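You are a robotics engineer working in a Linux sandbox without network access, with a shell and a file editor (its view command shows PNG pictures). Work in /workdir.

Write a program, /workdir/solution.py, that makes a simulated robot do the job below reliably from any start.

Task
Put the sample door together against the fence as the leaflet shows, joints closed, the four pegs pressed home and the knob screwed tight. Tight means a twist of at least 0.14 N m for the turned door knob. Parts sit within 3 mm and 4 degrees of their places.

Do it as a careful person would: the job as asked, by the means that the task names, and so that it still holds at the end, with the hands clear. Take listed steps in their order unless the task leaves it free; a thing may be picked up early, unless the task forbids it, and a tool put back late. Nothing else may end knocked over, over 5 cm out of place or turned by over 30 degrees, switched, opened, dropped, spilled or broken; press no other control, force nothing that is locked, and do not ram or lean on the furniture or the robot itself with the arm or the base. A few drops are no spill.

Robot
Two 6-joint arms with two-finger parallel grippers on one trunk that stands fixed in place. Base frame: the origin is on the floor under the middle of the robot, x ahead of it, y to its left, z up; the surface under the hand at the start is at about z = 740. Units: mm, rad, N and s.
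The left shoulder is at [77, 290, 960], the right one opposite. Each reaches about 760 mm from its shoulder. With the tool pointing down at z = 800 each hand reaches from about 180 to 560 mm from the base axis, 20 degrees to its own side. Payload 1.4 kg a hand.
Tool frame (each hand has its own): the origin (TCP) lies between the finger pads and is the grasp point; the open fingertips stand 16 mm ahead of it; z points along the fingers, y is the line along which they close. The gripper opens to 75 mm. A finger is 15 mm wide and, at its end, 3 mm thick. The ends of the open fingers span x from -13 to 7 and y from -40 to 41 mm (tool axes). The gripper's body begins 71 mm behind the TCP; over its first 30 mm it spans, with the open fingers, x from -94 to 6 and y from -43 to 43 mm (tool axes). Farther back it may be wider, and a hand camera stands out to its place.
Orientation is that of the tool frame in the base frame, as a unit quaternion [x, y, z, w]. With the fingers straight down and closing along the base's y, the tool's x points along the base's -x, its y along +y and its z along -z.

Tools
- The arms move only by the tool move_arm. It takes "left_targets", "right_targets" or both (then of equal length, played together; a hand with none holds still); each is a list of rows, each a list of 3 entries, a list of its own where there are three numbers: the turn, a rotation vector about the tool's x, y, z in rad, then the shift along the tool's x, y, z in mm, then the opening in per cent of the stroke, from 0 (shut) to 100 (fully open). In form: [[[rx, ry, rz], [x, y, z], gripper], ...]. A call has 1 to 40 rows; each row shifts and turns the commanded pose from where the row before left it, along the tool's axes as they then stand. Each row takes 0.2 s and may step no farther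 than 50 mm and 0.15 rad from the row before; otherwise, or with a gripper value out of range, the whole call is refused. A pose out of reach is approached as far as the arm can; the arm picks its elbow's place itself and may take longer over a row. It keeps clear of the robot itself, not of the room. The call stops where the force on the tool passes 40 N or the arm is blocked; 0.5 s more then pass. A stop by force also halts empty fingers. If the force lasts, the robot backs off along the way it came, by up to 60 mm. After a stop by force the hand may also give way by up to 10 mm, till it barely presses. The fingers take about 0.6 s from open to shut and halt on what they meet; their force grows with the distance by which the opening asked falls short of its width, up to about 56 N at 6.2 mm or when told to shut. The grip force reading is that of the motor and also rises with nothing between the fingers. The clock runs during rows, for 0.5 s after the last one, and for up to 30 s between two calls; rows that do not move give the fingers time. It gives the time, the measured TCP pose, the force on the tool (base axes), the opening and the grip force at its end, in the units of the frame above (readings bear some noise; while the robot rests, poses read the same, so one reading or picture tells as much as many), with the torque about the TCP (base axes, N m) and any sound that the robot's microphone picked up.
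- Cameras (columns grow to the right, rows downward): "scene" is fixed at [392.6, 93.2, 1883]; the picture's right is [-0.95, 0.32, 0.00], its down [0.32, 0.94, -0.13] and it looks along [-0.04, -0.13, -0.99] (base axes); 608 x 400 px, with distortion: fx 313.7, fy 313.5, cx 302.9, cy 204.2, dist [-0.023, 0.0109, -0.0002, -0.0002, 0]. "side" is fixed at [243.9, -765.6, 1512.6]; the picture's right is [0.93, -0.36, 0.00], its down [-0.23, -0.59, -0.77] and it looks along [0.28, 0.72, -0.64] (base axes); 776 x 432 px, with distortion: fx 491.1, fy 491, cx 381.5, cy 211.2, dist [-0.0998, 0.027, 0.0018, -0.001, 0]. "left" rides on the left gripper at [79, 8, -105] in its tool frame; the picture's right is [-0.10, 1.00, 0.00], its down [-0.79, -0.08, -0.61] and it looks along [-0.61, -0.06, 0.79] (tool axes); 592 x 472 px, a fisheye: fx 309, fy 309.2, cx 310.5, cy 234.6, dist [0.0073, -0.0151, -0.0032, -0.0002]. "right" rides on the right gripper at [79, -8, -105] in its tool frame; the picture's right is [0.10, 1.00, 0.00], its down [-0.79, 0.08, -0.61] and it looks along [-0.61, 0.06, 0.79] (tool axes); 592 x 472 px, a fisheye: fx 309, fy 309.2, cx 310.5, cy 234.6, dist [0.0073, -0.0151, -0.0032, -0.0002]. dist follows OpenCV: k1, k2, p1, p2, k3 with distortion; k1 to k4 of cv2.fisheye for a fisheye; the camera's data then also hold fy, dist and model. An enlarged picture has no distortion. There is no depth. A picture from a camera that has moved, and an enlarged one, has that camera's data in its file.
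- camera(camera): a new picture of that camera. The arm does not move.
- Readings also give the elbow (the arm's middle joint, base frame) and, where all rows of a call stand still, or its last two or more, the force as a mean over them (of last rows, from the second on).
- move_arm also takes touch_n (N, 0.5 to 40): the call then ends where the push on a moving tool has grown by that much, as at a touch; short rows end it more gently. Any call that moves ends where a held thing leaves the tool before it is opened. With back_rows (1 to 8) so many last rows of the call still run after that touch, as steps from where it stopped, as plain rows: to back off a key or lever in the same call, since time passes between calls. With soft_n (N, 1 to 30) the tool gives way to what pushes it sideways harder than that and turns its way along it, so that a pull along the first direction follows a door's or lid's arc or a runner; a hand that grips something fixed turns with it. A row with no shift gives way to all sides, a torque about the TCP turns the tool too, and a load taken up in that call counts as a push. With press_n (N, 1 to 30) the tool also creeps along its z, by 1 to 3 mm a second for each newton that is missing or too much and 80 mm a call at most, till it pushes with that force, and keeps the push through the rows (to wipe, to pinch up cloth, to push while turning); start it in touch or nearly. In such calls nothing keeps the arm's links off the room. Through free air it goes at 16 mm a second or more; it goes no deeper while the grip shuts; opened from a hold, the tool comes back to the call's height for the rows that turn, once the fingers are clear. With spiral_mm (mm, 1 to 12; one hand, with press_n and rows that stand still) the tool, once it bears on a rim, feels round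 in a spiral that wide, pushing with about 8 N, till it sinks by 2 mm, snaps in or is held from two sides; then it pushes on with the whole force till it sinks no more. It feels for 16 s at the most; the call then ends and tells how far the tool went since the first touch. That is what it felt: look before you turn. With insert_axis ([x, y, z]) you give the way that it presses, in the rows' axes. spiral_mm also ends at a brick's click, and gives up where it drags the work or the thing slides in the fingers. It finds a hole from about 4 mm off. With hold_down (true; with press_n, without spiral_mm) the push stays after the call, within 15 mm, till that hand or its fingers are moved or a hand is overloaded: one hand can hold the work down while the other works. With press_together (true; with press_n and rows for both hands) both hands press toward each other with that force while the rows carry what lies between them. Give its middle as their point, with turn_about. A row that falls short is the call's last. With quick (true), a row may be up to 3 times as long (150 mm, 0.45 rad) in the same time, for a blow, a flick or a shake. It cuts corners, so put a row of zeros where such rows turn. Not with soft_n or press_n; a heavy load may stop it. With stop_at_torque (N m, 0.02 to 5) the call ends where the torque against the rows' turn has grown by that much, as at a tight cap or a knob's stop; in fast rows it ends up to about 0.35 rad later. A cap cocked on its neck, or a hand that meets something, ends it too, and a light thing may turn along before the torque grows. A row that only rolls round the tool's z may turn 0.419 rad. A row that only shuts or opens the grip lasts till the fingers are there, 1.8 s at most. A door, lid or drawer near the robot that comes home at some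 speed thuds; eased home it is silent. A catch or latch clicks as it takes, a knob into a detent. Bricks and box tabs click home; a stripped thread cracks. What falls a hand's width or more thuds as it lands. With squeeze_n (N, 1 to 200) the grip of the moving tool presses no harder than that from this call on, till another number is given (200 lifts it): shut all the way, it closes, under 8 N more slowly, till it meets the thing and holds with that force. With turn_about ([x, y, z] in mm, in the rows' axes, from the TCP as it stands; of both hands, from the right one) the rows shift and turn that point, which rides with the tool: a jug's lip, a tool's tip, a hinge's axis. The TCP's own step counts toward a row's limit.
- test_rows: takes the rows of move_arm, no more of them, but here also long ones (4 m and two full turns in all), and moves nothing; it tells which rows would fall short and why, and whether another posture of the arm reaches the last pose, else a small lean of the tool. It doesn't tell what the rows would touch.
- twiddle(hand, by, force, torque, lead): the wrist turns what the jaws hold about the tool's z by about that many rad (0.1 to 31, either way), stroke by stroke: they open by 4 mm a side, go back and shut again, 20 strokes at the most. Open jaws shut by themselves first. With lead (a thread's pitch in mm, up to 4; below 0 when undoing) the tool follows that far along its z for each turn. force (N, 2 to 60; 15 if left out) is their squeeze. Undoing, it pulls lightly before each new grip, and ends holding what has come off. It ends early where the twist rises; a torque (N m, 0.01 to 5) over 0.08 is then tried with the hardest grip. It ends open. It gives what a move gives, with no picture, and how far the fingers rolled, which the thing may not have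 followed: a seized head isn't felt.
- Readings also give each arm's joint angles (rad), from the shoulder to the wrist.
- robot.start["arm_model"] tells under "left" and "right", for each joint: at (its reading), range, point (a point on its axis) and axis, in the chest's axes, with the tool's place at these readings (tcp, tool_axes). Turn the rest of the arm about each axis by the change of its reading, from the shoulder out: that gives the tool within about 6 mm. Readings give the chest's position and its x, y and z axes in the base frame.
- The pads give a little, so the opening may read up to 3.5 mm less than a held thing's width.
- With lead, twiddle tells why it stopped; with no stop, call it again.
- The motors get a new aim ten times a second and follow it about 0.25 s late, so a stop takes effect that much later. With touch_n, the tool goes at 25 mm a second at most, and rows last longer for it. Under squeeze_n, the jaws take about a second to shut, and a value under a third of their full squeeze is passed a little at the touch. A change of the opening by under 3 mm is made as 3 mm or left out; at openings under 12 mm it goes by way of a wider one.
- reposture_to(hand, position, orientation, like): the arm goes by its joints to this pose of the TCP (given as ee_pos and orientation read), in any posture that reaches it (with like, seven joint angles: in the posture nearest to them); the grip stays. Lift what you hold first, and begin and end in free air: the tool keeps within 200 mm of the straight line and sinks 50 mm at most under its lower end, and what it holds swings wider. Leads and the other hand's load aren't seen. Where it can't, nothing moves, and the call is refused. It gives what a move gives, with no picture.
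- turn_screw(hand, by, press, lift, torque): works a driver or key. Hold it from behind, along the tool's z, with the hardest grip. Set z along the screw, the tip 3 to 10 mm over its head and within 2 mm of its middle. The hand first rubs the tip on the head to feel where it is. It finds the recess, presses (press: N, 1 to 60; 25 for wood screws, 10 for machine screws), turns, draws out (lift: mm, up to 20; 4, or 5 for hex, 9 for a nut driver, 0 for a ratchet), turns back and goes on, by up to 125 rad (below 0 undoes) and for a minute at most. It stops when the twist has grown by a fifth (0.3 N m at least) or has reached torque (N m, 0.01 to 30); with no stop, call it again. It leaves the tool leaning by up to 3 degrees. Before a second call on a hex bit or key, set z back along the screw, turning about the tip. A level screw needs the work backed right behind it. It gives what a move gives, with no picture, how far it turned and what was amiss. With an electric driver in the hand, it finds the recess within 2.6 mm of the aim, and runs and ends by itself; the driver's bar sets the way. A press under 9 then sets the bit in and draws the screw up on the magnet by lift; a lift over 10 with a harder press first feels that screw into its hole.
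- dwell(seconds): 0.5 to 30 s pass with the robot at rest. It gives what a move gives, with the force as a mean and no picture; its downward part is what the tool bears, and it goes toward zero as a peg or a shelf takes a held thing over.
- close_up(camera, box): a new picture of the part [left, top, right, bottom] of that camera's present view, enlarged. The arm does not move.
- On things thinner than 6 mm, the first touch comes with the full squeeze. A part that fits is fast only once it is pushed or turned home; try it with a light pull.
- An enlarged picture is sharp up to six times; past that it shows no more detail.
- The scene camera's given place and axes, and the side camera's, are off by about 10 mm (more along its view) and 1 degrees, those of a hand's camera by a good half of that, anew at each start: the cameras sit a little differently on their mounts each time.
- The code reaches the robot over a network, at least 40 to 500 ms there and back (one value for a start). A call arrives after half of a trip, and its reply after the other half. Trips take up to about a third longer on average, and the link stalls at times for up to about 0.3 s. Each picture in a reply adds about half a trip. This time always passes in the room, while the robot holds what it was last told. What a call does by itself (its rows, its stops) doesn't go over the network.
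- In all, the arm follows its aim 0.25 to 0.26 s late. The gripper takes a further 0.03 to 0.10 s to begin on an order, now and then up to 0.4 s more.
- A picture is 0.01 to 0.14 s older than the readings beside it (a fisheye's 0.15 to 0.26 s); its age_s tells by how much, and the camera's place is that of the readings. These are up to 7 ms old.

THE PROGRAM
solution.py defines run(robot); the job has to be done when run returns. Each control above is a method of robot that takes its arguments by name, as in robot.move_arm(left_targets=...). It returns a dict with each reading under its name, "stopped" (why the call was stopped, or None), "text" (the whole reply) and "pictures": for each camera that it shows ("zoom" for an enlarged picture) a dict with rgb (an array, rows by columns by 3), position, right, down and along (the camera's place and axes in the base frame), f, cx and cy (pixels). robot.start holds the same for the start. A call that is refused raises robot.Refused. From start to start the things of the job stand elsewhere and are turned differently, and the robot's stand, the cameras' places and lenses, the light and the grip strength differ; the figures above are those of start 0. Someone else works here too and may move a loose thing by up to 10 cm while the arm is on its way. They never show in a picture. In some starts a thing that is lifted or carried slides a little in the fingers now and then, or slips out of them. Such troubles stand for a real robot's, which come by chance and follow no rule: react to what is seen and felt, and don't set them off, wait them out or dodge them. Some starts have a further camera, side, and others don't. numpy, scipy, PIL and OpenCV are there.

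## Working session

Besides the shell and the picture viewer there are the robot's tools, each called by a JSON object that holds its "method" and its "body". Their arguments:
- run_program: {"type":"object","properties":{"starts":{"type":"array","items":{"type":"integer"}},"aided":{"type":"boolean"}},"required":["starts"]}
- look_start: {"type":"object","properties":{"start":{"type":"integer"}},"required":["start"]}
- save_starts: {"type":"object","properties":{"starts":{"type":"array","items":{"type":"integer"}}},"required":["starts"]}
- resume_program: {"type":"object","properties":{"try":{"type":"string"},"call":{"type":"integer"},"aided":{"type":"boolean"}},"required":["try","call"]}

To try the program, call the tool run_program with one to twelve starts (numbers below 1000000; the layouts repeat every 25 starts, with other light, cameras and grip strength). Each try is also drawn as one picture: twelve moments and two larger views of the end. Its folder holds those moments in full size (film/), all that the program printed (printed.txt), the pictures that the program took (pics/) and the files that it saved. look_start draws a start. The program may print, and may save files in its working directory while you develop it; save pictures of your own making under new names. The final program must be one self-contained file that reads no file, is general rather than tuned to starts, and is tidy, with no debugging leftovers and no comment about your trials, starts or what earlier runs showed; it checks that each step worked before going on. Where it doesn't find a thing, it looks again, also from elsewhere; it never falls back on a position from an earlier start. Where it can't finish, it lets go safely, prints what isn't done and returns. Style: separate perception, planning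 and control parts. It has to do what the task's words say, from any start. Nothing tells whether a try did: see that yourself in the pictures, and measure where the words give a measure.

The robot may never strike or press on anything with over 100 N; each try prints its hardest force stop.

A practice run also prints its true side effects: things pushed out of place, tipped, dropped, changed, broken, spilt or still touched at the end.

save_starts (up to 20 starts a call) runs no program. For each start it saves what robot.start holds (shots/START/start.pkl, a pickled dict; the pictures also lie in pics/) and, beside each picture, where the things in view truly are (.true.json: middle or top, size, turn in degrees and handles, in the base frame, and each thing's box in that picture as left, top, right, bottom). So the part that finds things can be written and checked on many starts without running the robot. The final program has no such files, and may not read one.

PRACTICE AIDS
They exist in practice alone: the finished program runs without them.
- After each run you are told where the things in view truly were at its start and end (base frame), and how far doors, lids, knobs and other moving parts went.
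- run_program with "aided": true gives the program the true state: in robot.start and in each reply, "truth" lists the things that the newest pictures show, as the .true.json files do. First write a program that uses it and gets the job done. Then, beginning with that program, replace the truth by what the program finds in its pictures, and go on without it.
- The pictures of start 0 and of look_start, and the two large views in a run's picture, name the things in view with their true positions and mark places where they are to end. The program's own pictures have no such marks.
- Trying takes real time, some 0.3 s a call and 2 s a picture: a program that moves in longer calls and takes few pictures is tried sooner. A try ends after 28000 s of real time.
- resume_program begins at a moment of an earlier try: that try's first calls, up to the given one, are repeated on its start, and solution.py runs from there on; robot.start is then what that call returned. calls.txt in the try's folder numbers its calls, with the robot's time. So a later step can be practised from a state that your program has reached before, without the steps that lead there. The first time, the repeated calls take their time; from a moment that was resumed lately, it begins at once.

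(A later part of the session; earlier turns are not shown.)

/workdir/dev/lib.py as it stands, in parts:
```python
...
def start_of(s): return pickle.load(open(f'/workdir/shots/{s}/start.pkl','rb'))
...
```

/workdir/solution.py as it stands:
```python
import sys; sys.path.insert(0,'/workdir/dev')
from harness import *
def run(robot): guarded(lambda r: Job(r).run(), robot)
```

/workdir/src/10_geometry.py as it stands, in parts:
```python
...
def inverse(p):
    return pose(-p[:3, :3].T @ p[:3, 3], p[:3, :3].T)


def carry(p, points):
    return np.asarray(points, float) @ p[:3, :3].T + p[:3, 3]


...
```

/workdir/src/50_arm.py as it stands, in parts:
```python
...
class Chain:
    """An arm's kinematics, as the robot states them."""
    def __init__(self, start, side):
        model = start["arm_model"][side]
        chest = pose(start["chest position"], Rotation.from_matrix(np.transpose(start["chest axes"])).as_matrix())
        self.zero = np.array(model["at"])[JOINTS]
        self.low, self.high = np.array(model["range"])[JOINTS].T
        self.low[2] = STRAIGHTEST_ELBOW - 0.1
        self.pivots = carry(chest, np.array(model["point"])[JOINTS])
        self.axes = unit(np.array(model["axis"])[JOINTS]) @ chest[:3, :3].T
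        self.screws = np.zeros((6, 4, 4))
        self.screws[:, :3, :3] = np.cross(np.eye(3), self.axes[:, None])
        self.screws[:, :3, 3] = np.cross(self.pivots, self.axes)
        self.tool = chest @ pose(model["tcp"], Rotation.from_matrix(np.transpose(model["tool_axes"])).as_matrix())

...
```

```bash
cd /workdir && python3 - <<'E'
import sys; sys.path.insert(0,'dev')
from lib import *
st=start_of(9)
print(json.dumps(st['arm_model']['right'],indent=0).replace('\n',' '))
c=Chain(st,'right')
T=c.tool
for j in range(6):
    print(j, carry(inverse(T),c.pivots[j]), c.axes[j]@T[:3,:3], c.low[j],c.high[j])
print([k for k in st])
E
grep -n -i 'knob' runs/025_start9/*.txt | grep -v log.txt | cut -c1-400 | head; ls runs/025_start9 | grep -v 'jpg\|pkl'
```

```text
{ "at": [ -0.64961, 0.09076, 0.0, 1.6626, 1.39225, 1.579, -0.6346 ], "range": [ [ -2.58309, 3.01942 ], [ -1.53589, 2.05949 ], [ 0.0, 0.0 ], [ 0.03491, 3.05433 ], [ -1.53589, 1.53589 ], [ 0.03491, 3.10669 ], [ -2.05949, 2.05949 ] ], "point": [ [ 60.0, -300.0, -40.9 ], [ 75.9, -312.1, 0.0 ], [ 75.9, -312.1, 0.0 ], [ 95.0, -326.6, 262.9 ], [ 295.5, -478.9, 277.4 ], [ 326.7, -502.6, 203.2 ], [ 295.0, -478.9, 168.1 ] ], "axis": [ [ 0.0, 0.0, 1.0 ], [ 0.6049, 0.7963, 0.0 ], [ 0.0, 0.0, 0.0 ], [ 0.6049, 0.7963, 0.0 ], [ 0.6049, 0.7963, 0.0 ], [ -0.7963, 0.6049, 0.0041 ], [ -0.0083, -0.0041, -1.0 ] ], "slides": [ false, false, false, false, false, false, false ], "tcp": [ 249.9, -478.7, 37.5 ], "tool_axes": [ [ -0.9999, 0.015, 0.0082 ], [ 0.015, 0.9999, -0.0042 ], [ -0.0083, -0.0041, -1.0 ] ] }
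0 [191.91 176.16  79.24] [ 0.01 -0.   -1.  ] -2.58309 3.01942
1 [176.17 164.13  38.26] [-0.59  0.81 -0.01] -1.53589 2.05949
2 [ 159.01  148.81 -224.73] [-0.59  0.81 -0.01] 0.5 3.05433
3 [ -43.62   -0.53 -240.27] [-0.59  0.81 -0.01] -1.53589 1.53589
4 [ -75.79  -23.44 -166.23] [0.81 0.59 0.  ] 0.03491 3.10669
5 [ -44.02   -0.07 -130.97] [ 0. -0.  1.] -2.05949 2.05949
['stopped', 'text', 't', 'left_ee_pos', 'left_orientation', 'left_wrist_force', 'left_torque', 'left_gripper_width', 'left_gripper_force', 'left_joint angles', 'left_elbow', 'right_ee_pos', 'right_orientation', 'right_wrist_force', 'right_torque', 'right_gripper_width', 'right_gripper_force', 'right_joint angles', 'right_elbow', 'chest position', 'chest axes', 'pictures', 'arm_model']
runs/025_start9/printed.txt:3:While screwing the knob tight: the kit doesn't show as expected in the right camera.
runs/025_start9/printed.txt:4:While clearing the knob out of the way: the kit doesn't show as expected in the left camera.
calls.txt
film
film.png
log.txt
pics
printed.txt
solution.py
```

```bash
cd /workdir && cat runs/024_start14/solution.py; cut -c1-330 runs/024_start14/log.txt; cat dev/explib.py
```

```text
import sys; sys.path.insert(0,'/workdir/dev')
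from harness import *
X=np.array([1.0,0,0]); Z=np.array([0,0,1.0])
def show(arm,tag): log(tag,ts(arm.tool),'held',ps(arm.tool@arm.hold) if arm.held else '','F',v(arm.reply[arm.side+'_wrist_force']),'M',v(arm.reply[arm.side+'_torque'],2),'w',arm.opening,'t',G.t)
def special(arm,name,**k):
    arm.read(getattr(arm.robot,name)(**k)); show(arm,name)
def push(arm,place,f,direction=-Z):
    T=place@inverse(arm.hold); q=arm.joints_for(T,arm.joints); g=arm.give(q,direction,arm.hold[:3,3])
    d=np.sign(g)*(np.abs(g)>.15*np.abs(g).max())
    goal=q+arm.lag.lead(q,0)+g*f
    arm.send([arm.command+(goal-arm.command)*s for s in (.33,.66,1)],2); show(arm,f'push {f} cmd off {v(gap(arm.reading,arm.commanded)[:3],0)} {v(np.degrees(arm.command-arm.joints))}')
def pegs(w):
    b=w.bench; arm=w.arms[1]; arm.hold=arm.hold@pose((-1.0,0,0.5)); st=b.of_kind('grooved stile')[0]
    for k in range(8):
        hole=carry(st.pose,(-6,-110,18)); place=flat(*hole[:2],0,18)
        w.bring(arm,raised(place,1.5),spread(.4,2,.7,.8))
        arm.line(raised(place,-4.5)@inverse(arm.hold),1.5); show(arm,'peck'); view,fit=b.look(arm); door(w)
        tip=arm.held.pose[:3,3]
        if tip[2]<16: break
        eye=view.pose[:3,3]; true=eye+(tip-eye)*(eye[2]-18)/(eye[2]-tip[2]); log('touched at',v(true-hole),v(true-tip))
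        arm.hold=inverse(arm.tool)@shifted(arm.tool@arm.hold,*(true-tip))
    checkpoint(w,'peg_in')
    arm.line(raised(place,-10)@inverse(arm.hold),1.5); show(arm,'deeper'); b.look(arm)
    for f in (4,8,12,16,20,24,28,32,36):
        z=(arm.tool@arm.hold)[2,3]; push(arm,raised(place,z-18-1),f)
        if f%8==0: b.look(arm); door(w)
def knobs(w):
    b=w.bench; arm=w.arms[1]; arm.hold=arm.hold@pose((-1.8,0,1.3)); st=b.of_kind('tongued stile')[0]
    place=flat(*st.pose[:2,3],0,STUD_TOP)
    w.bring(arm,raised(place,1.5),spread(.4,2,.7,.6))
    arm.line(raised(place,-4.5)@inverse(arm.hold),1.5); show(arm,'peck'); b.look(arm)
    push(arm,arm.tool@arm.hold,8); b.look(arm); checkpoint(w,'knob_on')
    for k in range(4):
        special(arm,'move_arm',right_targets=[[[0,0,.14],[0,0,0],0]]*3); arm.commanded=arm.commanded@flat(0,0,.42); arm.command=arm.chain.solve(arm.commanded,arm.command)
    b.look(arm,st); checkpoint(w,'knob_turned')
    here=arm.tool@arm.hold
    for f in (0,-4,-7): push(arm,here,f); b.look(arm,st)
def main(robot):
    if robot.start['right_gripper_width']<15: pegs(restore('022_start3/cp_peg_over.pkl'))
    else: knobs(restore('022_start14/cp_knob_over.pkl'))
def run(robot): guarded(main,robot)
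[35] line (-117.0 -294.7 57.7 -0.2 1.7) err (0.4 -0.5 1.0 -0.0 -0.1 -0.1) F(-2.9 1.1 0.7) f=0.0
[36] look #12 r (-117.8 -294.0 56.5 -0.0 1.9) sh 0.76/1192 d(-0.4 0.2 -0.2 -0.0 0.1 0.1) n1 | knob (-119.1 -293.7 29.5 0.2 1.1) 0.70/54 T(-0.2 -0.3 -0.5 90.0 2.0)
[38] settle 2x left (0.2 -0.0 -0.3 -0.0 -0.2 -1.0)
[39] look #13 r (-117.5 -294.7 57.4 0.8 1.0) sh 0.76/1217 d(0.4 0.0 -0.5 0.0 -0.1 -0.0) n1 | knob (-118.3 -294.4 30.4 1.0 0.4) 0.73/55 T(-0.7 -0.6 -0.4 91.0 1.0)
[40] line (-117.8 -294.6 51.5 -0.2 0.6) err (0.0 0.1 1.5 0.0 -0.1 -0.0) F(-0.4 -0.4 0.1) f=0.0
[40] peck (-117.8 -294.8 50.0 -0.2 0.7) held (-118.6 -294.6 23.0 0.0 0.1) F (-0.4 -0.4 0.1) M (0.01 0.01 0.01) w 30.0 t 79.2
[41] look #14 r (-117.9 -295.2 50.1 -0.2 0.7) sh 0.75/1155 d(-0.1 -0.4 0.1 -0.1 0.0 -0.0) n1 | knob (-118.8 -295.1 23.1 0.0 0.2) 0.73/55 T(-0.3 0.0 -0.1 90.0 0.0)
[42] push 8 cmd off (2 0 -12) (0.2 1.3 0.7 -2.6 0.2 -0.1) (-117.5 -295.3 49.6 -0.2 0.6) held (-118.3 -295.1 22.6 0.0 0.1) F (-0.2 -0.2 6.3) M (-0.07 -0.06 0.01) w 30.0 t 82.1
[43] look #15 r (-117.9 -295.2 49.7 -0.2 0.6) sh 0.76/1154 d(-0.4 0.0 0.1 -0.1 0.1 -0.0) n1 | knob (-118.7 -295.1 22.7 0.1 0.1) 0.69/54 T(-0.3 0.1 0.3 90.0 0.0)
[43] DOOR groov(112.2 0.4 -0.0 -0.0 0.0)T(-0.2 -0.4 0.0 0.0 0.0)
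[43] CHECKPOINT knob_on
[44] move_arm (-117.6 -293.1 49.9 -20.6 0.8) held (-118.3 -292.9 22.9 -20.4 0.5) F (2.2 -2.0 9.3) M (0.32 -0.14 0.05) w 30.0 t 84.6
[45] move_arm (-117.3 -293.0 49.9 -44.6 1.0) held (-118.0 -292.7 22.9 -44.3 0.9) F (-0.2 -2.9 9.4) M (0.28 -0.15 0.06) w 30.0 t 86.1
[46] move_arm (-117.1 -293.2 49.6 -68.9 0.9) held (-117.4 -292.9 22.6 -68.7 1.2) F (2.0 -4.1 7.7) M (0.29 -0.11 0.04) w 30.0 t 87.6
[47] move_arm (-115.6 -291.2 49.5 -93.1 1.4) held (-116.0 -291.0 22.4 -92.8 1.8) F (-0.3 -2.5 7.0) M (0.27 -0.11 0.07) w 30.0 t 89.1
[50] look #16 r (-118.1 -292.9 50.7 -95.3 0.9) sh 0.74/1151 d(-2.6 -1.8 1.1 0.7 -0.3 -0.3) n3 | tongued (-118.6 -294.7 0.1 -0.0 0.0) 0.57/159 T(1.1 2.7 0.4 0.0 0.0) | knob (-118.3 -292.4 23.7 -94.9 0.8) 0.65/55 T(0.1 0.3 -0.7 -5.0 0.0)
[50] DOOR groov(112.2 0.4 -0.0 -0.0 0.0)T(-0.2 -0.4 0.0 0.0 0.0)
[50] CHECKPOINT knob_turned
[51] push 0 cmd off (1 0 2) (0.2 -0.4 -0.0 -0.1 0.2 -0.1) (-117.9 -292.9 51.0 -95.3 0.9) held (-118.1 -292.4 23.9 -95.0 0.8) F (1.3 -0.7 1.3) M (-0.01 -0.04 0.03) w 30.0 t 93.9
[52] look #17 r (-118.1 -292.8 50.7 -95.3 0.8) sh 0.75/1154 d(-0.1 0.1 -0.2 0.1 -0.0 0.0) n1 | tongued (-118.5 -294.7 0.1 -0.0 0.0) 0.58/160 T(1.0 2.7 0.4 0.0 0.0) | knob (-118.2 -292.2 23.7 -94.9 0.6) 0.64/55 T(0.1 0.2 -0.7 -5.0 0.0)
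[53] push -4 cmd off (7 2 10) (0.2 -1.3 -0.7 0.4 -0.7 -0.0) (-118.1 -292.5 50.9 -95.3 0.9) held (-118.3 -291.9 23.8 -94.9 0.7) F (-1.0 -0.2 -2.0) M (-0.04 -0.03 0.06) w 30.0 t 96.7
[54] look #18 r (-117.9 -292.6 50.9 -95.3 0.8) sh 0.74/1156 d(0.2 -0.1 0.0 -0.0 -0.1 -0.0) n1 | tongued (-118.4 -294.7 0.1 -0.1 0.0) 0.50/161 T(0.9 2.7 0.4 0.0 0.0) | knob (-118.0 -292.0 23.8 -94.9 0.6) 0.68/56 T(0.9 0.0 -0.8 -5.0 0.0)
[55] push -7 cmd off (9 3 14) (0.3 -1.8 -1.0 0.7 -1.1 -0.0) (-116.9 -292.1 52.6 -95.3 0.5) held (-116.8 -291.4 25.5 -94.9 0.4) F (0.5 -0.6 -3.3) M (-0.07 -0.05 0.04) w 30.0 t 99.6
[56] look #19 r (-117.0 -291.6 52.6 -95.2 0.5) sh 0.73/1178 d(-0.1 0.4 0.0 0.1 -0.0 0.0) n1 | tongued (-117.7 -294.7 0.1 -0.1 0.0) 0.44/162 T(1.2 3.7 1.4 0.0 0.0) | knob (-116.9 -290.9 25.5 -94.8 0.3) 0.64/55 T(0.9 -0.0 -0.5 -5.0 0.0)
import numpy as np, pickle, time
from scipy.spatial.transform import Rotation as Rot
from PIL import Image
DOWN=np.array([[-1.,0,0],[0,1,0],[0,0,-1]])
def Rz(a): return Rot.from_rotvec([0,0,a]).as_matrix()
def Ry(a): return Rot.from_rotvec([0,a,0]).as_matrix()
def Rx(a): return Rot.from_rotvec([a,0,0]).as_matrix()
def ori(yaw=0,tilt=0,roll=0): return Rz(np.radians(yaw))@Ry(-np.radians(tilt))@Rx(np.radians(roll))@DOWN
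class Exp:
    verbose=False
    def __init__(s,robot):
        s.r=robot; s.last=robot.start; s.log=[]
        s.cmd={h:s.meas(h) for h in('left','right')}; s.g={'left':100,'right':100}
        s.rec('start',robot.start)
    def meas(s,h): return np.array(s.last[h+'_ee_pos'],float),Rot.from_quat(s.last[h+'_orientation']).as_matrix()
    def rec(s,tag,r):
        d={k:v for k,v in r.items() if k not in('pictures',)}
        d['tag']=tag; d['cmd']={h:(p.copy(),R.copy()) for h,(p,R) in s.cmd.items()}
        d['pics']=r.get('pictures',{}) if tag.startswith('pic') or tag=='start' else {}
        s.log.append(d)
    def save(s): pickle.dump(s.log,open('log.pkl','wb'))
    def rows(s,h,p,R,g,step=40,astep=0.12,n=None):
        p0,R0=s.cmd[h]; rv=Rot.from_matrix(R0.T@R).as_rotvec()
        n=n or max(1,int(np.ceil(max(np.linalg.norm(p-p0)/step,np.linalg.norm(rv)/astep))))
        rows=[];Rc=R0
        for i in range(n):
            rows.append([list(rv/n),list(Rc.T@(p-p0)/n),g]); Rc=Rc@Rot.from_rotvec(rv/n).as_matrix()
        return rows
    def go(s,h,p,R=None,g=None,step=40,astep=0.12,n=None,hold=0,tag='go',**kw):
        p=np.array(p,float); R=s.cmd[h][1] if R is None else R; g=s.g[h] if g is None else g
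        rows=s.rows(h,p,R,g,step,astep,n)+[[[0,0,0],[0,0,0],g]]*hold
        t=time.time()
        r=s.r.move_arm(**{h+'_targets':rows},**kw)
        s.last=r; s.cmd[h]=(p,R); s.g[h]=g; s.rec(tag,r)
        pm,Rm=s.meas(h)
        if s.verbose: print(f"{tag} {h} t={r['t']} n={len(rows)} cmd={np.round(p,1)} err={np.round(pm-p,1)} rot={np.round(np.degrees(Rot.from_matrix(Rm@R.T).as_rotvec()),1)} F={r[h+'_wrist_force']} w={r[h+'_gripper_width']} stop={r['stopped']} pics={list(r.get('pictures',{}))} wall={time.time()-t:.1f}")
        return r
    def pic(s,cam,name,box=None):
        t=time.time()
        r=s.r.camera(camera=cam) if box is None else s.r.close_up(camera=cam,box=box)
        s.rec('pic_'+name,r)
        s.log[-1]['state']={k:v for k,v in s.last.items() if k not in('pictures','truth','text')}
        p=list(r['pictures'].values())[0]
        Image.fromarray(p['rgb']).save(name+'.png')
        return p
def project(p,P):
    d=np.atleast_2d(P)-p['position']; c=np.stack([d@p['right'],d@p['down'],d@p['along']],1)
    if p.get('model')=='fisheye':
        r=np.hypot(c[:,0],c[:,1]); th=np.arctan2(r,c[:,2]); k=p['dist']; t2=th*th
        s=th*(1+t2*(k[0]+t2*(k[1]+t2*(k[2]+t2*k[3]))))/np.maximum(r,1e-9); x,y=c[:,0]*s,c[:,1]*s
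    else:
        x,y=c[:,0]/c[:,2],c[:,1]/c[:,2]
        if 'dist' in p:
            k1,k2,p1,p2,k3=p['dist']; r2=x*x+y*y; s=1+r2*(k1+r2*(k2+r2*k3))
            x,y=x*s+2*p1*x*y+p2*(r2+2*x*x),y*s+p1*(r2+2*y*y)+2*p2*x*y
    return np.stack([p['f']*x+p['cx'],p.get('fy',p['f'])*y+p['cy']],1)
def look(e,h,name,pts,half=75):
    p=e.pic(h,name)
    for i,P in enumerate(pts):
        u,v=project(p,np.array(P,float))[0]
        u=np.clip(u,half,592-half); v=np.clip(v,half*.8,472-half*.8)
        e.pic(h,f'{name}_z{i}',[int(u-half),int(v-half*.8),int(u+half),int(v+half*.8)])
```

```bash
cd /workdir && tail -n 3 runs/025_*/printed.txt runs/021_*/printed.txt | cut -c1-200; sed -n '/\[293\] =====/,/\[448\] =====/p' runs/025_start9/log.txt | cut -c1-230 | head -100
```

```text
==> runs/025_start11/printed.txt <==
While clearing the knob out of the way: no hand can take the knob.
Not done: clearing the knob out of the way and the steps after it.
real 2848 s, cpu 237 s, looks 235

==> runs/025_start3/printed.txt <==
While clearing the grooved stile out of the way: no hand can take the grooved stile.
Not done: clearing the grooved stile out of the way and the steps after it.
real 1833 s, cpu 180 s, looks 100

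==> runs/025_start9/printed.txt <==
While clearing the board out of the way: no hand can take the board.
Not done: clearing the board out of the way and the steps after it.
real 2328 s, cpu 218 s, looks 187

==> runs/021_start14/printed.txt <==
lib.Trouble: the right arm stopped short: stopped in row 11 (right hand): the held thing left the tool; the commanded pose is now the measured one

real 1109 s, cpu 59 s, looks 68

==> runs/021_start3/printed.txt <==
lib.Trouble: the left hand is held back by [ 1. -0. -4.] mm

real 554 s, cpu 33 s, looks 41

==> runs/021_start9/printed.txt <==
lib.Trouble: the tongued stile isn't where it was

real 1050 s, cpu 61 s, looks 77
[293] ===== squaring the rails for the tongued stile t=540 real=901
[294] swing l (-78.2 110.4 68.2 -0.0 27.0) err (-0.1 2.0 -1.7 0.3 0.3 -0.0)
[296] line (-78.2 110.4 21.2 -0.0 27.0) err (0.6 0.9 -1.3 0.4 0.2 0.1) F(0.9 0.0 2.3)
[297] look #75 l (-78.2 109.2 22.6 -0.2 27.3) sh 0.71/1778 d(0.6 -0.3 0.1 -0.0 -0.0 -0.2) n1
[298] settle 1x left (0.6 0.1 0.6 -0.1 0.1 0.9)
[301] line (-79.0 110.7 68.2 -1.2 27.0) err (-1.2 0.1 0.1 0.1 0.2 0.2) F(-0.7 -0.2 -2.0)
[302] look #76 l (-77.7 110.5 68.0 -1.3 27.2) sh 0.77/2215 d(0.1 -0.1 -0.1 -0.0 -0.0 -0.0) n1 | rail (20.9 111.9 -0.0 -179.9 0.0) 0.88/228 T(0.1 -0.9 0.0 -180.0 0.0)
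[302] DOOR groov(113.7 -0.0 0.0 -0.1 0.0)T(-0.7 0.0 -0.0 0.0 0.0) rail(20.9 -110.7 -0.0 -0.2 0.0)T(0.1 -0.3 0.0 0.0 0.0) rail(20.9 111.9 -0.0 -179.9 0.0)T(0.1 -0.9 0.0 -180.0 0.0) board(78.1 1.3 0.0 -0.0 0.0)T(-2.6 -1.3 -0.0 0.0 0
[302] ===== laying the tongued stile t=553 real=916
[302] fetch tongued stile right grip (2.5 -1.5 19.9 90.0 10.0) open 59 final True
[303] swing l (-335.7 536.0 228.6 59.0 2.6) err (0.2 1.8 0.1 0.5 0.0 -0.1)
[304] swing r (-117.0 -296.2 67.9 90.2 10.0) err (1.0 2.7 0.9 0.3 -0.1 0.6)
[305] look #77 r (-119.3 -298.3 67.1 89.6 9.7) sh 0.76/701 d(-1.3 0.6 0.1 -0.0 -0.2 0.0) n1 | tongued (-119.9 -295.3 0.0 0.2 0.0) 0.69/294 T(1.4 0.3 -0.5 0.0 0.0)
[305] inspect tongued stile (-119.9 -295.3 0.0 0.2 0.0)
[307] line (-117.4 -296.9 41.9 90.2 10.0) err (-0.2 0.2 -0.3 -0.0 0.2 -0.1) F(0.4 -0.8 1.2)
[308] look #78 r (-117.2 -297.1 42.2 90.4 10.0) sh 0.71/534 d(0.0 -0.0 -0.0 0.0 -0.1 0.0) n1 | tongued (-119.9 -295.2 0.0 0.2 0.0) 0.66/248 T(1.4 0.2 -0.5 0.0 0.0)
[309] line (-117.4 -296.7 19.9 90.2 10.0) err (0.4 0.1 -0.5 0.1 0.1 0.1) F(0.1 -0.4 2.6)
[311] look #79 r (-117.3 -296.4 20.6 90.2 10.0) sh 0.67/219 d(0.2 0.4 0.2 0.1 -0.1 0.0) n1 | tongued (-119.9 -295.2 0.3 0.1 0.3) 0.59/194 T(0.4 0.1 0.1 0.0 0.0)
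[311] pick tongued stile opening 42.4 force 60.5
[312] line (-117.3 -296.4 71.7 90.2 10.0) err (0.9 -0.0 2.9 -0.1 -0.5 0.0) F(-0.3 -0.9 -2.3) load (-120.9 -295.1 48.6 0.1 0.2)
[313] swing r (-100.3 -0.5 71.2 90.1 10.1) err (0.0 0.1 0.4 -0.3 -0.5 -0.1)
[314] look #80 r (-100.5 0.1 70.6 90.3 10.6) sh 0.53/1354 d(-0.1 0.8 -0.2 0.1 0.0 0.1) n1 | tongued (-103.4 1.8 46.6 -0.1 2.0) 0.58/196 T(0.6 -1.4 -2.1 0.0 2.0) LOW board(4 1)0.28/281
[315] line (-100.6 -0.3 48.1 90.4 9.0) err (1.3 0.4 1.6 0.0 -0.3 -0.0) F(0.2 -0.1 0.0) load (-104.4 0.4 22.4 0.0 0.3)
[316] line (-100.6 -0.3 29.6 90.4 9.0) err (0.8 -0.1 0.0 -0.0 -0.2 -0.0) F(0.5 0.1 -0.2) load (-103.9 0.9 5.5 0.0 0.2)
[317] look #81 r (-101.5 0.0 29.1 90.5 9.1) sh 0.60/867 d(-0.1 0.2 -0.5 0.0 0.0 0.0) n1 | tongued (-104.1 1.2 4.8 0.0 0.3) 0.60/198 T(0.5 -1.2 -1.2 0.0 0.0) LOW board(5 1)0.35/188
[318] settle 1x left (0.8 0.5 0.7 0.1 -0.0 -0.0)
[319] look #82 r (-100.4 0.2 26.8 90.5 9.0) sh 0.57/819 d(-0.3 -0.0 -0.3 0.0 0.1 -0.0) n1 | tongued (-102.9 1.4 2.5 0.0 0.1) 0.60/197 T(0.4 -1.4 -1.0 0.0 0.0) LOW board(5 1)0.38/170
[320] dip 3.1 -> (-103.4 1.2 1.4 0.0 0.3)
[321] dip 2.0 -> (-103.4 1.3 1.2 0.0 0.3)
[322] dip 1.8 -> (-103.4 1.2 1.1 0.0 0.3)
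[324] line (-100.8 0.1 67.8 90.5 8.9) err (-1.9 -1.0 -3.6 -0.2 0.1 0.0) F(0.0 0.7 -1.8)
[325] look #83 r (-98.9 0.8 71.6 90.5 9.0) sh 0.66/1610 d(0.1 -0.3 0.1 -0.1 -0.1 0.0) n1 | tongued (-103.4 1.3 0.0 0.0 0.0) 0.63/289 T(0.9 -1.3 -0.5 0.0 0.0) LOW board(5 1)0.36/213
[325] DOOR groov(112.8 0.1 -0.0 0.1 0.0)T(0.2 -0.1 0.0 0.0 0.0) rail(20.9 -110.5 -0.0 -0.1 0.0)T(0.1 -0.5 0.0 0.0 0.0) rail(20.7 112.0 -0.0 -179.9 0.0)T(0.3 -1.0 0.0 -180.0 0.0) board(78.3 1.2 0.0 -0.0 0.0)T(-2.8 -1.2 -0.0 0.0 0.0
[325] ===== pushing the tongued stile home t=597 real=994
[326] swing r (-142.9 1.3 68.0 0.0 32.0) err (-0.5 -0.8 -1.9 -0.3 -0.1 0.0)
[327] look #84 r (-142.7 2.1 69.9 -0.0 31.9) sh 0.68/2520 d(-0.4 0.0 -0.1 -0.0 -0.0 0.0) n1 | tongued (-103.1 0.9 0.0 -0.0 0.0) 0.96/385 T(0.6 -0.9 -0.5 0.0 0.0) LOW board(5 3)0.28/170
[327] inspect tongued stile (-103.1 0.9 0.0 -0.0 0.0)
[329] line (-142.6 0.9 21.5 -0.0 32.0) err (0.1 -1.3 -2.3 -0.4 0.2 0.0) F(0.7 -0.4 1.5)
[332] settle 3x left (-0.4 -0.0 -0.6 -0.2 0.0 0.0)
[333] line (-126.6 0.9 21.5 -0.0 32.0) err (2.6 -0.0 -0.9 0.1 -0.2 0.0) F(-2.8 -2.7 1.1)
[334] line (-103.5 0.8 21.5 0.0 32.0) err (3.2 0.0 -0.1 0.1 -0.4 -0.2) F(-2.3 -2.6 1.3)
[335] line (-105.8 0.8 21.5 0.0 32.0) err (-1.1 -0.1 -1.2 -0.2 0.0 0.2) F(-6.6 1.4 1.4) f(8 0 0)
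[336] line (-110.7 1.0 25.5 -0.2 32.0) err (-2.5 2.8 -2.9 -0.2 0.6 0.5) F(3.4 2.1 -0.4)
[337] line (-108.1 -1.7 68.0 -0.7 32.6) err (-0.7 -0.1 -2.6 -0.4 0.4 -0.1) F(0.0 0.2 -1.9)
[338] look #85 r (-106.7 -1.7 70.3 -0.6 33.0) sh 0.74/1948 d(0.7 -0.0 -0.3 0.1 0.0 -0.1) n1 | tongued (-69.6 0.3 0.0 -0.0 0.0) 0.94/373 T(0.1 -0.3 -0.5 0.0 0.0)
[338] DOOR groov(113.6 0.1 0.0 0.1 0.0)T(-0.6 -0.1 -0.0 0.0 0.0) rail(20.8 -111.1 -0.0 0.1 0.0)T(0.2 0.1 0.0 0.0 0.0) rail(20.7 111.7 -0.0 179.8 0.0)T(0.3 -0.7 0.0 -180.0 0.0) board(78.5 0.6 0.0 -0.4 0.0)T(-3.0 -0.6 -0.0 0.0 0.0) 
[338] ===== pressing peg 1 home t=620 real=1031
[338] fetch peg right grip (-11.9 0.0 37.8 -0.0 35.0) open 24 final True
[338] fetch peg right grip (-11.9 0.0 37.8 -0.0 35.0) open 24 final True
[339] swing r (-6.6 -372.7 67.8 -12.8 35.0) err (-0.4 0.2 -1.3 0.3 0.2 0.1)
[340] look #86 r (-6.2 -373.2 69.5 -12.9 35.3) sh 0.81/662 d(-0.1 -0.3 0.3 0.1 -0.0 0.0) n1 | peg (5.2 -375.4 2.0 0.0 0.0) 0.83/60 T(-0.2 0.4 -0.5 90.0 0.0)
[340] inspect peg (5.2 -375.4 2.0 0.0 0.0)
[342] line (-6.4 -372.8 61.8 -12.8 35.0) err (1.1 -1.2 1.7 -0.1 -0.2 0.0) F(-0.7 -0.2 1.3)
[343] look #87 r (-7.3 -372.0 60.5 -12.8 34.8) sh 0.76/626 d(0.2 -0.4 0.4 0.0 -0.1 0.0) n1 | peg (5.2 -375.4 2.0 0.0 0.0) 0.79/58 T(-0.2 0.4 -0.5 90.0 0.0)
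[344] line (-6.4 -372.7 39.8 -12.8 35.0) err (-0.1 0.3 0.1 -0.0 -0.2 0.0) F(-0.2 0.8 0.3)
[346] look #88 r (-5.8 -373.0 39.6 -12.8 35.0) sh 0.78/436 d(0.1 0.3 0.2 0.0 -0.0 0.0) n1 | peg (5.1 -375.4 2.2 -12.8 0.1) 0.70/20 T(-0.1 0.3 0.3 90.0 0.0)
[346] pick peg opening 6.6 force 59.8
[347] line (-5.8 -373.0 88.5 -12.8 35.0) err (-1.0 0.1 -0.1 -0.0 0.2 -0.1) F(-0.4 0.1 -2.0) load (6.3 -375.4 51.1 -12.7 0.2)
[348] swing r (97.0 -113.3 88.5 15.9 34.9) err (-1.1 1.7 -4.0 -0.0 0.2 0.2)
[349] look #89 r (98.8 -115.2 92.7 15.5 35.2) sh 0.76/1048 d(0.7 -0.2 0.2 0.1 -0.0 -0.2) n1 | peg (109.8 -111.6 55.7 15.6 0.3) 0.58/45 T(-0.7 -0.3 -1.2 119.0 0.0)
[350] line (95.7 -113.6 60.5 16.0 35.0) err (0.3 1.3 0.5 -0.1 -0.0 0.3) F(-0.3 -0.6 0.8) load (106.3 -111.4 23.0 15.7 0.1)
[351] look #90 r (95.6 -115.6 60.5 15.6 35.0) sh 0.71/990 d(0.1 -0.6 0.5 -0.1 -0.0 -0.1) n1 | peg (106.6 -112.0 23.6 15.6 0.1) 0.60/45 T(0.4 0.0 -1.1 119.0 0.0)
[357] settle 6x left (-0.6 -0.0 -0.6 -0.8 0.1 0.0)
[358] look #91 r (96.4 -112.7 58.2 16.1 35.3) sh 0.67/997 d(-0.6 1.1 -0.6 -0.0 0.1 0.1) n1 | peg (107.6 -108.5 21.7 16.1 0.8) 0.58/45 T(0.4 -0.3 -1.2 120.0 1.0)
[360] settle 2x left (-0.4 0.0 -0.1 -0.2 0.3 -1.1)
[361] look #92 r (96.7 -113.6 58.1 17.1 35.3) sh 0.68/1005 d(-0.0 0.2 0.1 0.0 0.0 -0.0) n1 | peg (108.0 -109.6 21.6 17.0 0.5) 0.60/45 T(0.1 -0.4 -1.1 121.0 1.0)
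[362] dip 7.7 -> (106.4 -110.0 16.7 16.9 0.1)
[363] dip 2.7 -> (106.0 -109.9 15.2 17.0 0.2)
[364] look #93 r (95.3 -113.9 52.3 17.0 34.7) sh 0.67/996 d(0.2 -0.2 0.4 0.0 -0.1 0.0) n1 | peg (105.9 -110.2 15.1 17.0 0.2) 0.64/28 T(0.1 0.2 -0.6 121.0 0.0)
[365] line (95.9 -113.6 48.3 16.1 34.7) err (0.9 -0.0 0.2 -0.3 -0.0 -0.4) F(-0.7 -0.4 1.9) load (105.6 -109.8 10.9 16.4 0.3)
[366] line (95.9 -113.6 44.1 16.1 34.7) err (-0.0 -0.4 -2.2 -0.4 0.0 -0.1) F(-5.0 -0.7 1.3) load (106.6 -109.4 9.1 16.1 0.4)
[367] line (95.9 -113.6 42.4 16.1 34.7) err (0.3 -0.0 -0.8 -0.1 -0.0 -0.1) F(0.6 -0.3 1.2) load (106.2 -110.0 5.9 16.1 0.1)
[368] line (95.9 -113.6 39.1 16.1 34.7) err (0.2 -0.2 -1.6 -0.1 -0.0 -0.0) F(-0.7 -0.2 2.4) load (106.3 -109.9 3.5 16.0 0.1)
[369] line (95.9 -113.6 36.8 16.1 34.7) err (0.3 -0.3 -3.7 -0.0 0.0 -0.2) F(-1.1 -0.7 6.0) load (106.3 -109.8 3.3 16.2 0.0)
[370] look #94 r (96.1 -113.8 40.9 16.2 34.8) sh 0.66/935 d(0.4 -0.5 0.4 0.0 -0.1 -0.1) n1 | peg (106.5 -110.3 3.3 16.1 0.2) 0.61/18 T(0.6 0.3 0.2 120.0 0.0) LOW board(39 1)0.39/112
[371] line (96.3 -113.7 37.0 16.1 34.7) err (0.4 0.1 -3.3 -0.0 0.0 -0.0) F(-7.5 -2.4 5.9) load (106.2 -110.2 2.7 16.0 0.0) f(0 0 -4)
[372] look #95 r (96.2 -113.8 40.9 16.1 34.8) sh 0.66/934 d(0.3 -0.0 0.6 -0.0 -0.1 0.0) n1 | peg (106.5 -110.2 3.2 16.1 0.1) 0.55/20 T(0.5 0.2 0.3 120.0 0.0) LOW board(39 1)0.39/112
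[373] line (96.3 -113.7 36.9 16.1 34.7) err (0.3 0.7 -3.0 0.0 -0.1 -0.0) F(-7.9 -2.2 11.4) load (106.2 -110.8 2.2 16.0 0.1) f(1 0 -8)
[374] look #96 r (96.4 -113.7 40.8 16.2 34.7) sh 0.65/934 d(0.3 0.7 0.9 -0.0 -0.1 0.1) n1 | peg (106.6 -110.2 3.1 16.1 0.0) 0.57/21 T(0.4 0.2 0.4 120.0 0.0) LOW board(39 1)0.39/112
[375] line (96.3 -113.6 36.8 16.0 34.7) err (1.1 0.1 -2.3 0.1 -0.1 -0.1) F(-2.6 -0.9 19.4) load (105.4 -110.2 1.4 16.1 0.1) f(1 0 -12)
[376] line (96.3 -113.6 36.7 16.0 34.7) err (0.1 0.3 -2.9 0.0 -0.2 0.0) F(-7.3 -1.5 15.3) load (106.3 -110.4 1.8 16.0 0.2) f(1 0 -12)
[377] look #97 r (96.6 -113.5 40.6 16.0 34.6) sh 0.65/928 d(0.5 0.4 1.1 0.1 -0.1 -0.0) n1 | peg (106.8 -110.0 3.0 15.9 0.1) 0.27/15 T(0.2 -0.0 -0.5 120.0 0.0)
[378] line (96.3 -113.6 36.6 16.0 34.7) err (2.0 0.1 -1.2 0.1 -0.5 -0.0) F(-4.9 0.3 23.1) load (104.2 -110.3 0.2 16.0 0.5) f(2 0 -16)
[379] line (96.3 -113.6 36.6 16.0 34.7) err (1.4 0.5 -1.5 0.1 -0.3 -0.1) F(-4.5 0.4 22.7) load (104.9 -110.7 0.5 16.1 0.4) f(2 0 -16)
[380] look #98 r (96.4 -113.5 40.5 16.0 34.7) sh 0.65/928 d(1.5 0.6 2.4 0.2 -0.4 -0.1) n1 | peg (106.7 -110.0 2.9 16.0 0.1) 0.53/15 T(0.3 0.0 -0.4 120.0 0.0) LOW board(39 1)0.35/112
[383] line (98.7 -112.7 73.2 16.0 35.4) err (-0.3 -0.1 -0.9 -0.1 0.1 0.0) F(-1.2 -0.3 -2.7)
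[384] look #99 r (97.0 -113.4 70.3 15.9 34.9) sh 0.75/1118 d(-2.0 -0.8 -3.9 -0.3 0.5 0.0) n1 | peg (109.5 -109.0 5.3 15.9 0.0) 0.49/55 T(-3.5 -1.0 -1.8 116.0 0.0)
[387] swing r (-332.9 -478.2 231.0 -57.2 5.5) err (-1.0 0.4 1.4 -0.1 0.0 -0.2)
[391] survey grooved(112.6 -0.2 0.0 -0.0 0.0) peg(43.1 -375.3 2.0 -0.0 0.0) peg(81.0 -375.3 2.0 0.0 0.0) peg(118.9 -375.2 2.0 0.0 0.0) knob(-53.3 -351.3 0.0 -0.0 0.0) rail(20.3 -110.8 -0.1 -0.3 0.0) rail(20.8 112.0 -0.0 -180.0 0.0
[391] fetch peg right grip (-11.9 0.0 37.8 -0.0 35.0) open 24 final True
[392] swing r (98.1 -112.2 71.2 16.0 35.0) err (-0.3 2.7 -1.3 -0.3 0.0 0.1)
[393] look #100 r (97.8 -115.1 71.8 15.9 34.9) sh 0.77/1055 d(-0.6 -0.2 -0.7 -0.0 0.2 -0.0) n1 | peg (108.3 -109.3 5.0 15.8 0.0) 0.41/56 T(-2.3 -0.7 -1.5 116.0 0.0)
[393] inspect peg (108.3 -109.3 5.0 15.8 0.0)
[395] line (96.9 -112.6 64.9 16.0 35.0) err (0.7 2.0 0.8 -0.0 -0.4 0.1) F(0.7 -0.5 0.6)
[396] look #101 r (96.5 -114.9 64.6 15.8 34.7) sh 0.76/1083 d(0.4 -0.3 0.5 0.1 -0.0 -0.1) n1 | peg (108.3 -109.3 5.0 15.8 0.0) 0.49/55 T(-2.3 -0.7 -1.5 116.0 0.0)
[397] line (96.9 -112.6 42.9 16.0 35.0) err (-0.3 1.8 -0.9 -0.1 0.2 0.0) F(0.8 -0.5 2.2)
[399] settle 2x left (-0.5 0.7 -0.7 -0.7 0.2 0.4)
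[401] look #102 r (97.0 -113.3 43.4 15.5 35.3) sh 0.68/963 d(-0.4 0.0 -0.1 -0.1 0.0 0.0) n1 | peg (107.8 -109.2 4.9 16.0 0.6) 0.56/18 T(-1.9 -0.6 -1.4 118.0 1.0)
[401] pick peg opening 6.6 force 60.2
[402] line (95.7 -113.7 39.4 15.5 35.4) err (-1.7 -0.6 -4.4 -0.5 0.1 -0.1) F(4.3 1.0 0.4) load (108.4 -109.0 5.4 16.1 0.5)
```

```bash
cd /workdir && awk '/===== (squaring|laying the tongued|pushing the tongued)/{p=1} /===== (pressing|clearing)/{p=0} p' runs/025_start3/log.txt | grep -v 'swing\|inspect' | cut -c1-215 | sed -n '1,62p'
```

```text
[296] ===== squaring the rails for the tongued stile t=593 real=1016
[299] line (-79.8 -109.7 20.8 -0.0 35.0) err (-0.6 1.2 -1.4 0.4 0.3 0.1) F(-0.2 -0.4 1.1)
[300] look #70 l (-79.6 -109.9 20.8 -0.2 35.2) sh 0.74/1256 d(-0.4 1.0 -1.5 0.3 0.1 -0.1) n1
[303] line (-79.8 -110.0 67.8 -0.2 35.2) err (0.2 -0.9 2.4 -0.2 -0.2 0.0) F(-0.8 0.4 -2.2)
[304] look #71 l (-80.2 -109.4 64.7 -0.3 35.0) sh 0.75/2328 d(-0.2 -0.3 -0.7 0.0 0.0 -0.1) n1 | rail (20.4 -112.2 0.0 0.2 0.0) 0.84/228 T(0.6 0.2 -0.0 0.0 0.0)
[304] DOOR groov(113.6 0.2 -0.0 -0.2 0.0)T(-0.6 -0.2 0.0 0.0 0.0) rail(20.4 -112.2 0.0 0.2 0.0)T(0.6 0.2 -0.0 0.0 0.0) rail(20.6 110.7 -0.0 179.8 0.0)T(0.4 0.3 0.0 -180.0 0.0) board(77.9 -0.3 0.0 -1.0 0.0)T(-2.4 -0.
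[304] ===== squaring the rails for the tongued stile t=608 real=1034
[307] line (-79.7 -109.8 20.8 -0.0 35.0) err (-0.4 1.1 -2.8 0.2 0.1 -0.0) F(-0.6 0.3 1.4)
[308] look #72 l (-79.3 -110.7 23.5 0.0 35.2) sh 0.75/1289 d(0.0 0.2 -0.1 0.1 -0.0 -0.0) n1
[309] settle 1x left (0.3 -0.3 0.7 -0.3 -0.1 0.0)
[312] line (-80.0 -109.7 67.9 -0.1 34.9) err (-0.7 -0.5 1.6 -0.2 -0.1 -0.0) F(-1.5 0.4 -2.1)
[313] look #73 l (-79.8 -109.6 65.3 -0.1 34.7) sh 0.75/2313 d(-0.5 -0.5 -0.9 -0.0 0.1 -0.1) n1 | rail (20.5 -111.8 0.0 -0.1 0.0) 0.84/214 T(0.5 -0.2 -0.0 0.0 0.0)
[313] DOOR groov(113.7 0.2 -0.0 -0.4 0.0)T(-1.7 -1.2 0.0 0.0 0.0) rail(20.5 -111.8 0.0 -0.1 0.0)T(0.5 -0.2 -0.0 0.0 0.0) rail(20.7 110.4 -0.0 179.8 0.0)T(0.3 0.6 0.0 -180.0 0.0) board(78.0 -0.8 0.0 -1.0 0.0)T(-2.5 -
[313] ===== laying the tongued stile t=622 real=1049
[313] fetch tongued stile right grip (2.5 -1.5 19.9 90.0 10.0) open 59 final True
[316] look #74 r (-134.7 -303.1 68.0 87.1 10.4) sh 0.68/663 d(0.2 2.7 -1.5 0.4 -0.0 0.2) n1 | tongued (-138.8 -302.2 0.0 -2.4 0.0) 0.61/282 T(1.3 0.3 -0.5 -2.0 0.0)
[318] line (-136.4 -303.8 41.9 87.6 10.0) err (0.9 0.1 1.0 0.1 -0.5 -0.0) F(0.8 0.2 2.8)
[319] look #75 r (-135.9 -303.1 40.6 87.7 10.1) sh 0.68/410 d(1.3 0.8 -0.3 0.2 -0.2 0.1) n1 | tongued (-138.9 -302.3 0.0 -2.3 0.0) 0.62/288 T(1.4 0.4 -0.5 -2.0 0.0)
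[320] line (-136.5 -304.0 19.9 87.7 10.0) err (2.0 0.3 -0.8 0.0 -0.5 0.1) F(0.1 -0.2 4.7)
[324] settle 4x left (1.7 0.2 -0.8 -0.1 -0.4 -0.3)
[326] look #76 r (-136.1 -303.7 20.5 88.1 10.1) sh 0.74/91 d(-0.2 0.4 -0.2 -0.0 0.1 0.1) n1 | tongued (-138.2 -302.2 -0.2 -2.3 0.1) 0.38/224 T(0.7 0.3 0.7 -3.0 0.0)
[326] pick tongued stile opening 42.6 force 52.0
[327] line (-136.1 -303.7 71.8 88.1 10.1) err (3.2 0.3 4.9 0.0 -0.6 -0.3) F(-0.6 0.6 -3.8) load (-141.7 -302.5 46.2 -2.1 0.6)
[329] look #77 r (-100.1 -4.7 70.5 90.4 10.0) sh 0.59/1289 d(0.2 -0.6 0.4 -0.0 -0.0 0.0) n1 | tongued (-102.5 -4.1 51.0 0.0 0.8) 0.55/219 T(1.2 -0.0 -0.5 0.0 0.0) LOW board(3 -0)0.30/284
[330] line (-100.4 -1.2 43.4 90.4 10.2) err (-2.0 -0.8 1.2 -0.1 0.4 -0.0) F(0.4 0.4 0.2) load (-100.8 0.4 22.8 0.0 0.5)
[331] line (-100.4 -1.2 24.9 90.4 10.2) err (0.2 -0.9 0.4 -0.1 -0.1 -0.1) F(0.1 -0.6 -0.8) load (-103.3 0.4 5.2 0.1 0.1)
[332] look #78 r (-100.1 -1.0 24.0 90.5 10.3) sh 0.66/753 d(0.5 -0.6 -0.6 -0.0 0.0 -0.0) n1 | tongued (-102.7 -0.9 4.5 0.1 0.2) 0.63/218 T(1.3 0.9 0.0 0.0 1.0)
[334] settle 2x left (-0.4 0.3 -0.5 -0.4 0.4 0.1)
[335] look #79 r (-99.3 0.3 23.5 90.4 10.6) sh 0.64/749 d(-0.3 0.2 -0.0 0.0 0.0 0.0) n1 | tongued (-101.8 0.4 4.0 -0.0 0.7) 0.61/217 T(0.5 1.7 -0.5 0.0 1.0)
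[336] dip 4.6 -> (-102.9 -0.8 0.7 -0.0 0.3)
[337] dip 1.3 -> (-103.0 -0.9 0.6 -0.0 0.3)
[338] dip 1.2 -> (-103.0 -0.8 0.6 -0.0 0.3)
[340] line (-103.7 -2.4 67.9 90.3 10.1) err (-0.9 -0.9 -1.1 -0.0 0.1 -0.2) F(-0.7 0.5 -2.4)
[341] look #80 r (-103.4 -0.5 69.4 90.6 10.3) sh 0.73/1457 d(-0.6 1.0 0.4 0.1 -0.0 0.1) n1 | tongued (-103.1 0.3 0.0 0.0 0.0) 0.68/281 T(0.6 0.7 -0.5 0.0 0.0)
[341] DOOR groov(113.5 0.1 -0.0 -0.3 0.0)T(-0.5 -1.1 0.0 0.0 0.0) rail(20.5 -111.9 0.0 -0.1 0.0)T(0.5 -0.1 -0.0 0.0 0.0) rail(20.5 110.3 -0.0 179.9 0.0)T(0.5 0.7 0.0 -180.0 0.0) board(78.3 -0.7 0.0 -0.5 0.0)T(-2.8 -
[341] ===== pushing the tongued stile home t=678 real=1153
[343] look #81 r (-141.5 0.4 69.9 0.1 32.2) sh 0.75/2424 d(0.1 0.4 0.2 -0.1 -0.3 -0.0) n1 | tongued (-101.9 0.5 0.0 -0.0 0.0) 0.95/378 T(-0.6 0.5 -0.5 0.0 0.0) LOW board(5 -0)0.29/113
[345] line (-141.4 0.5 21.5 -0.0 32.0) err (-0.8 -0.8 0.7 -0.2 0.1 0.2) F(-0.8 0.0 0.9)
[346] line (-125.4 0.9 21.5 -0.0 32.0) err (6.4 -4.1 -0.8 0.1 -0.5 -0.7) F(-3.9 -2.5 1.8)
[347] line (-103.5 0.2 21.5 -0.0 32.0) err (23.5 -5.8 -1.7 -0.1 -3.5 -1.8) F(-7.4 -2.1 4.8)
[348] line (-126.8 0.2 21.5 -0.0 32.0) err (-6.1 -4.6 -4.7 -2.0 0.4 1.8) F(-6.8 3.8 -0.2) f(8 0 0)
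[349] line (-126.6 5.7 25.5 -1.8 32.0) err (-0.7 -0.7 -1.6 -0.5 0.1 0.1) F(-2.0 -3.7 0.5)
[350] line (-125.9 6.5 68.0 -1.8 32.1) err (-0.5 -0.2 -0.3 0.1 0.0 -0.1) F(0.1 -0.4 -1.8)
[351] look #82 r (-125.8 6.2 67.6 -1.9 32.1) sh 0.82/2176 d(-0.5 -0.5 -0.7 -0.1 0.0 -0.1) n1 | tongued (-89.1 2.2 0.0 -3.4 0.0) 0.97/380 T(-0.4 -0.1 -0.5 -3.0 0.0)
[351] DOOR groov(113.6 0.1 -0.0 -0.4 0.0)T(-0.6 -1.1 0.0 0.0 0.0) rail(21.0 -111.9 0.0 0.1 0.0)T(0.0 -0.1 -0.0 0.0 0.0) rail(20.7 110.9 -0.0 179.2 0.0)T(0.3 0.1 0.0 179.0 0.0) board(78.1 -0.9 0.0 -0.5 0.0)T(-2.6 -0.
[351] ===== pushing the tongued stile home t=701 real=1194
[353] look #83 r (-125.7 5.2 69.5 -3.6 32.3) sh 0.82/2246 d(0.2 0.4 -0.2 0.1 -0.0 -0.0) n1 | tongued (-89.0 2.3 0.0 -3.5 0.0) 0.95/384 T(-0.5 -0.1 -0.5 -3.0 0.0)
[355] line (-128.4 4.6 21.5 -3.5 32.0) err (-1.2 -0.1 -0.4 -0.2 0.2 0.5) F(0.5 -1.3 2.2)
[356] settle 1x left (-0.8 -0.4 -0.7 -0.2 -0.0 -0.1)
[357] line (-112.4 3.6 21.5 -1.2 32.0) err (13.5 -3.9 -0.5 0.1 -1.4 -1.1) F(-5.7 -3.6 3.1)
[358] line (-125.3 3.6 21.5 -1.2 32.0) err (-2.8 -3.7 -3.3 -0.9 0.0 1.3) F(-5.9 3.3 -0.2) f(8 0 0)
[359] line (-128.5 7.9 25.5 -2.5 32.0) err (-3.1 0.3 -1.3 -0.2 0.0 0.5) F(0.3 -0.9 -1.8)
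[360] line (-125.4 7.6 68.0 -3.0 32.0) err (-0.5 -0.8 -2.1 -0.2 0.2 0.0) F(-0.8 -0.5 -2.5)
[361] look #84 r (-125.5 8.6 70.1 -2.9 32.2) sh 0.80/2207 d(-0.7 0.1 0.0 -0.1 -0.0 0.1) n1 | tongued (-89.4 2.5 0.0 -3.4 0.0) 0.96/384 T(-0.1 -0.4 -0.5 -4.0 0.0)
[361] DOOR groov(113.5 0.0 -0.0 -0.6 0.0)T(-0.5 -1.0 0.0 0.0 0.0) rail(20.9 -111.7 0.0 -0.0 0.0)T(0.1 -0.3 -0.0 0.0 0.0) rail(20.5 111.2 -0.0 179.2 0.0)T(0.5 -0.2 0.0 179.0 0.0) board(77.9 -1.0 0.0 -0.5 0.0)T(-2.4 0
[361] ===== pushing the tongued stile home t=718 real=1221
[361] fetch tongued stile right grip (2.5 -1.5 19.9 90.0 10.0) open 59 final True
[363] look #85 r (-85.2 0.2 71.2 86.3 10.2) sh 0.59/1564 d(-0.3 0.5 0.4 0.1 0.0 0.0) n1 | tongued (-90.1 2.8 0.0 -3.5 0.0) 0.72/275 T(0.6 -0.6 -0.5 -4.0 0.0) LOW board(78 -0)0.38/182 board(5 -0)0.24/205
[365] line (-87.7 1.1 41.9 86.5 10.0) err (-1.7 -1.6 -0.8 -0.5 0.2 -0.0) F(-0.8 -0.1 0.7)
[366] look #86 r (-85.7 1.6 42.0 86.5 10.3) sh 0.65/1338 d(0.2 -1.1 -0.7 -0.2 0.0 -0.0) n1 | tongued (-90.0 2.9 0.0 -3.5 0.0) 0.72/281 T(0.6 -0.8 -0.5 -4.0 0.0) LOW board(5 -0)0.33/153
[367] line (-87.6 1.2 19.9 86.5 10.0) err (-1.1 -0.3 -1.7 -0.2 0.2 0.1) F(0.5 -0.2 2.0)
[368] settle 1x left (-0.3 0.2 0.1 -0.1 -0.0 0.1)
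```

```bash
cd /workdir && python3 - <<'E'
import cv2
a=cv2.imread('runs/025_start9/v099.jpg'); b=cv2.imread('runs/025_start9/v084.jpg')
print(a.shape)
c=cv2.resize(a[180:480,300:640],None,fx=2.36,fy=2.36,interpolation=cv2.INTER_CUBIC)
import numpy as np
cv2.imwrite('/tmp/m.png',np.hstack([c[:708],b]))
E
```

```text
(708, 888, 3)
```

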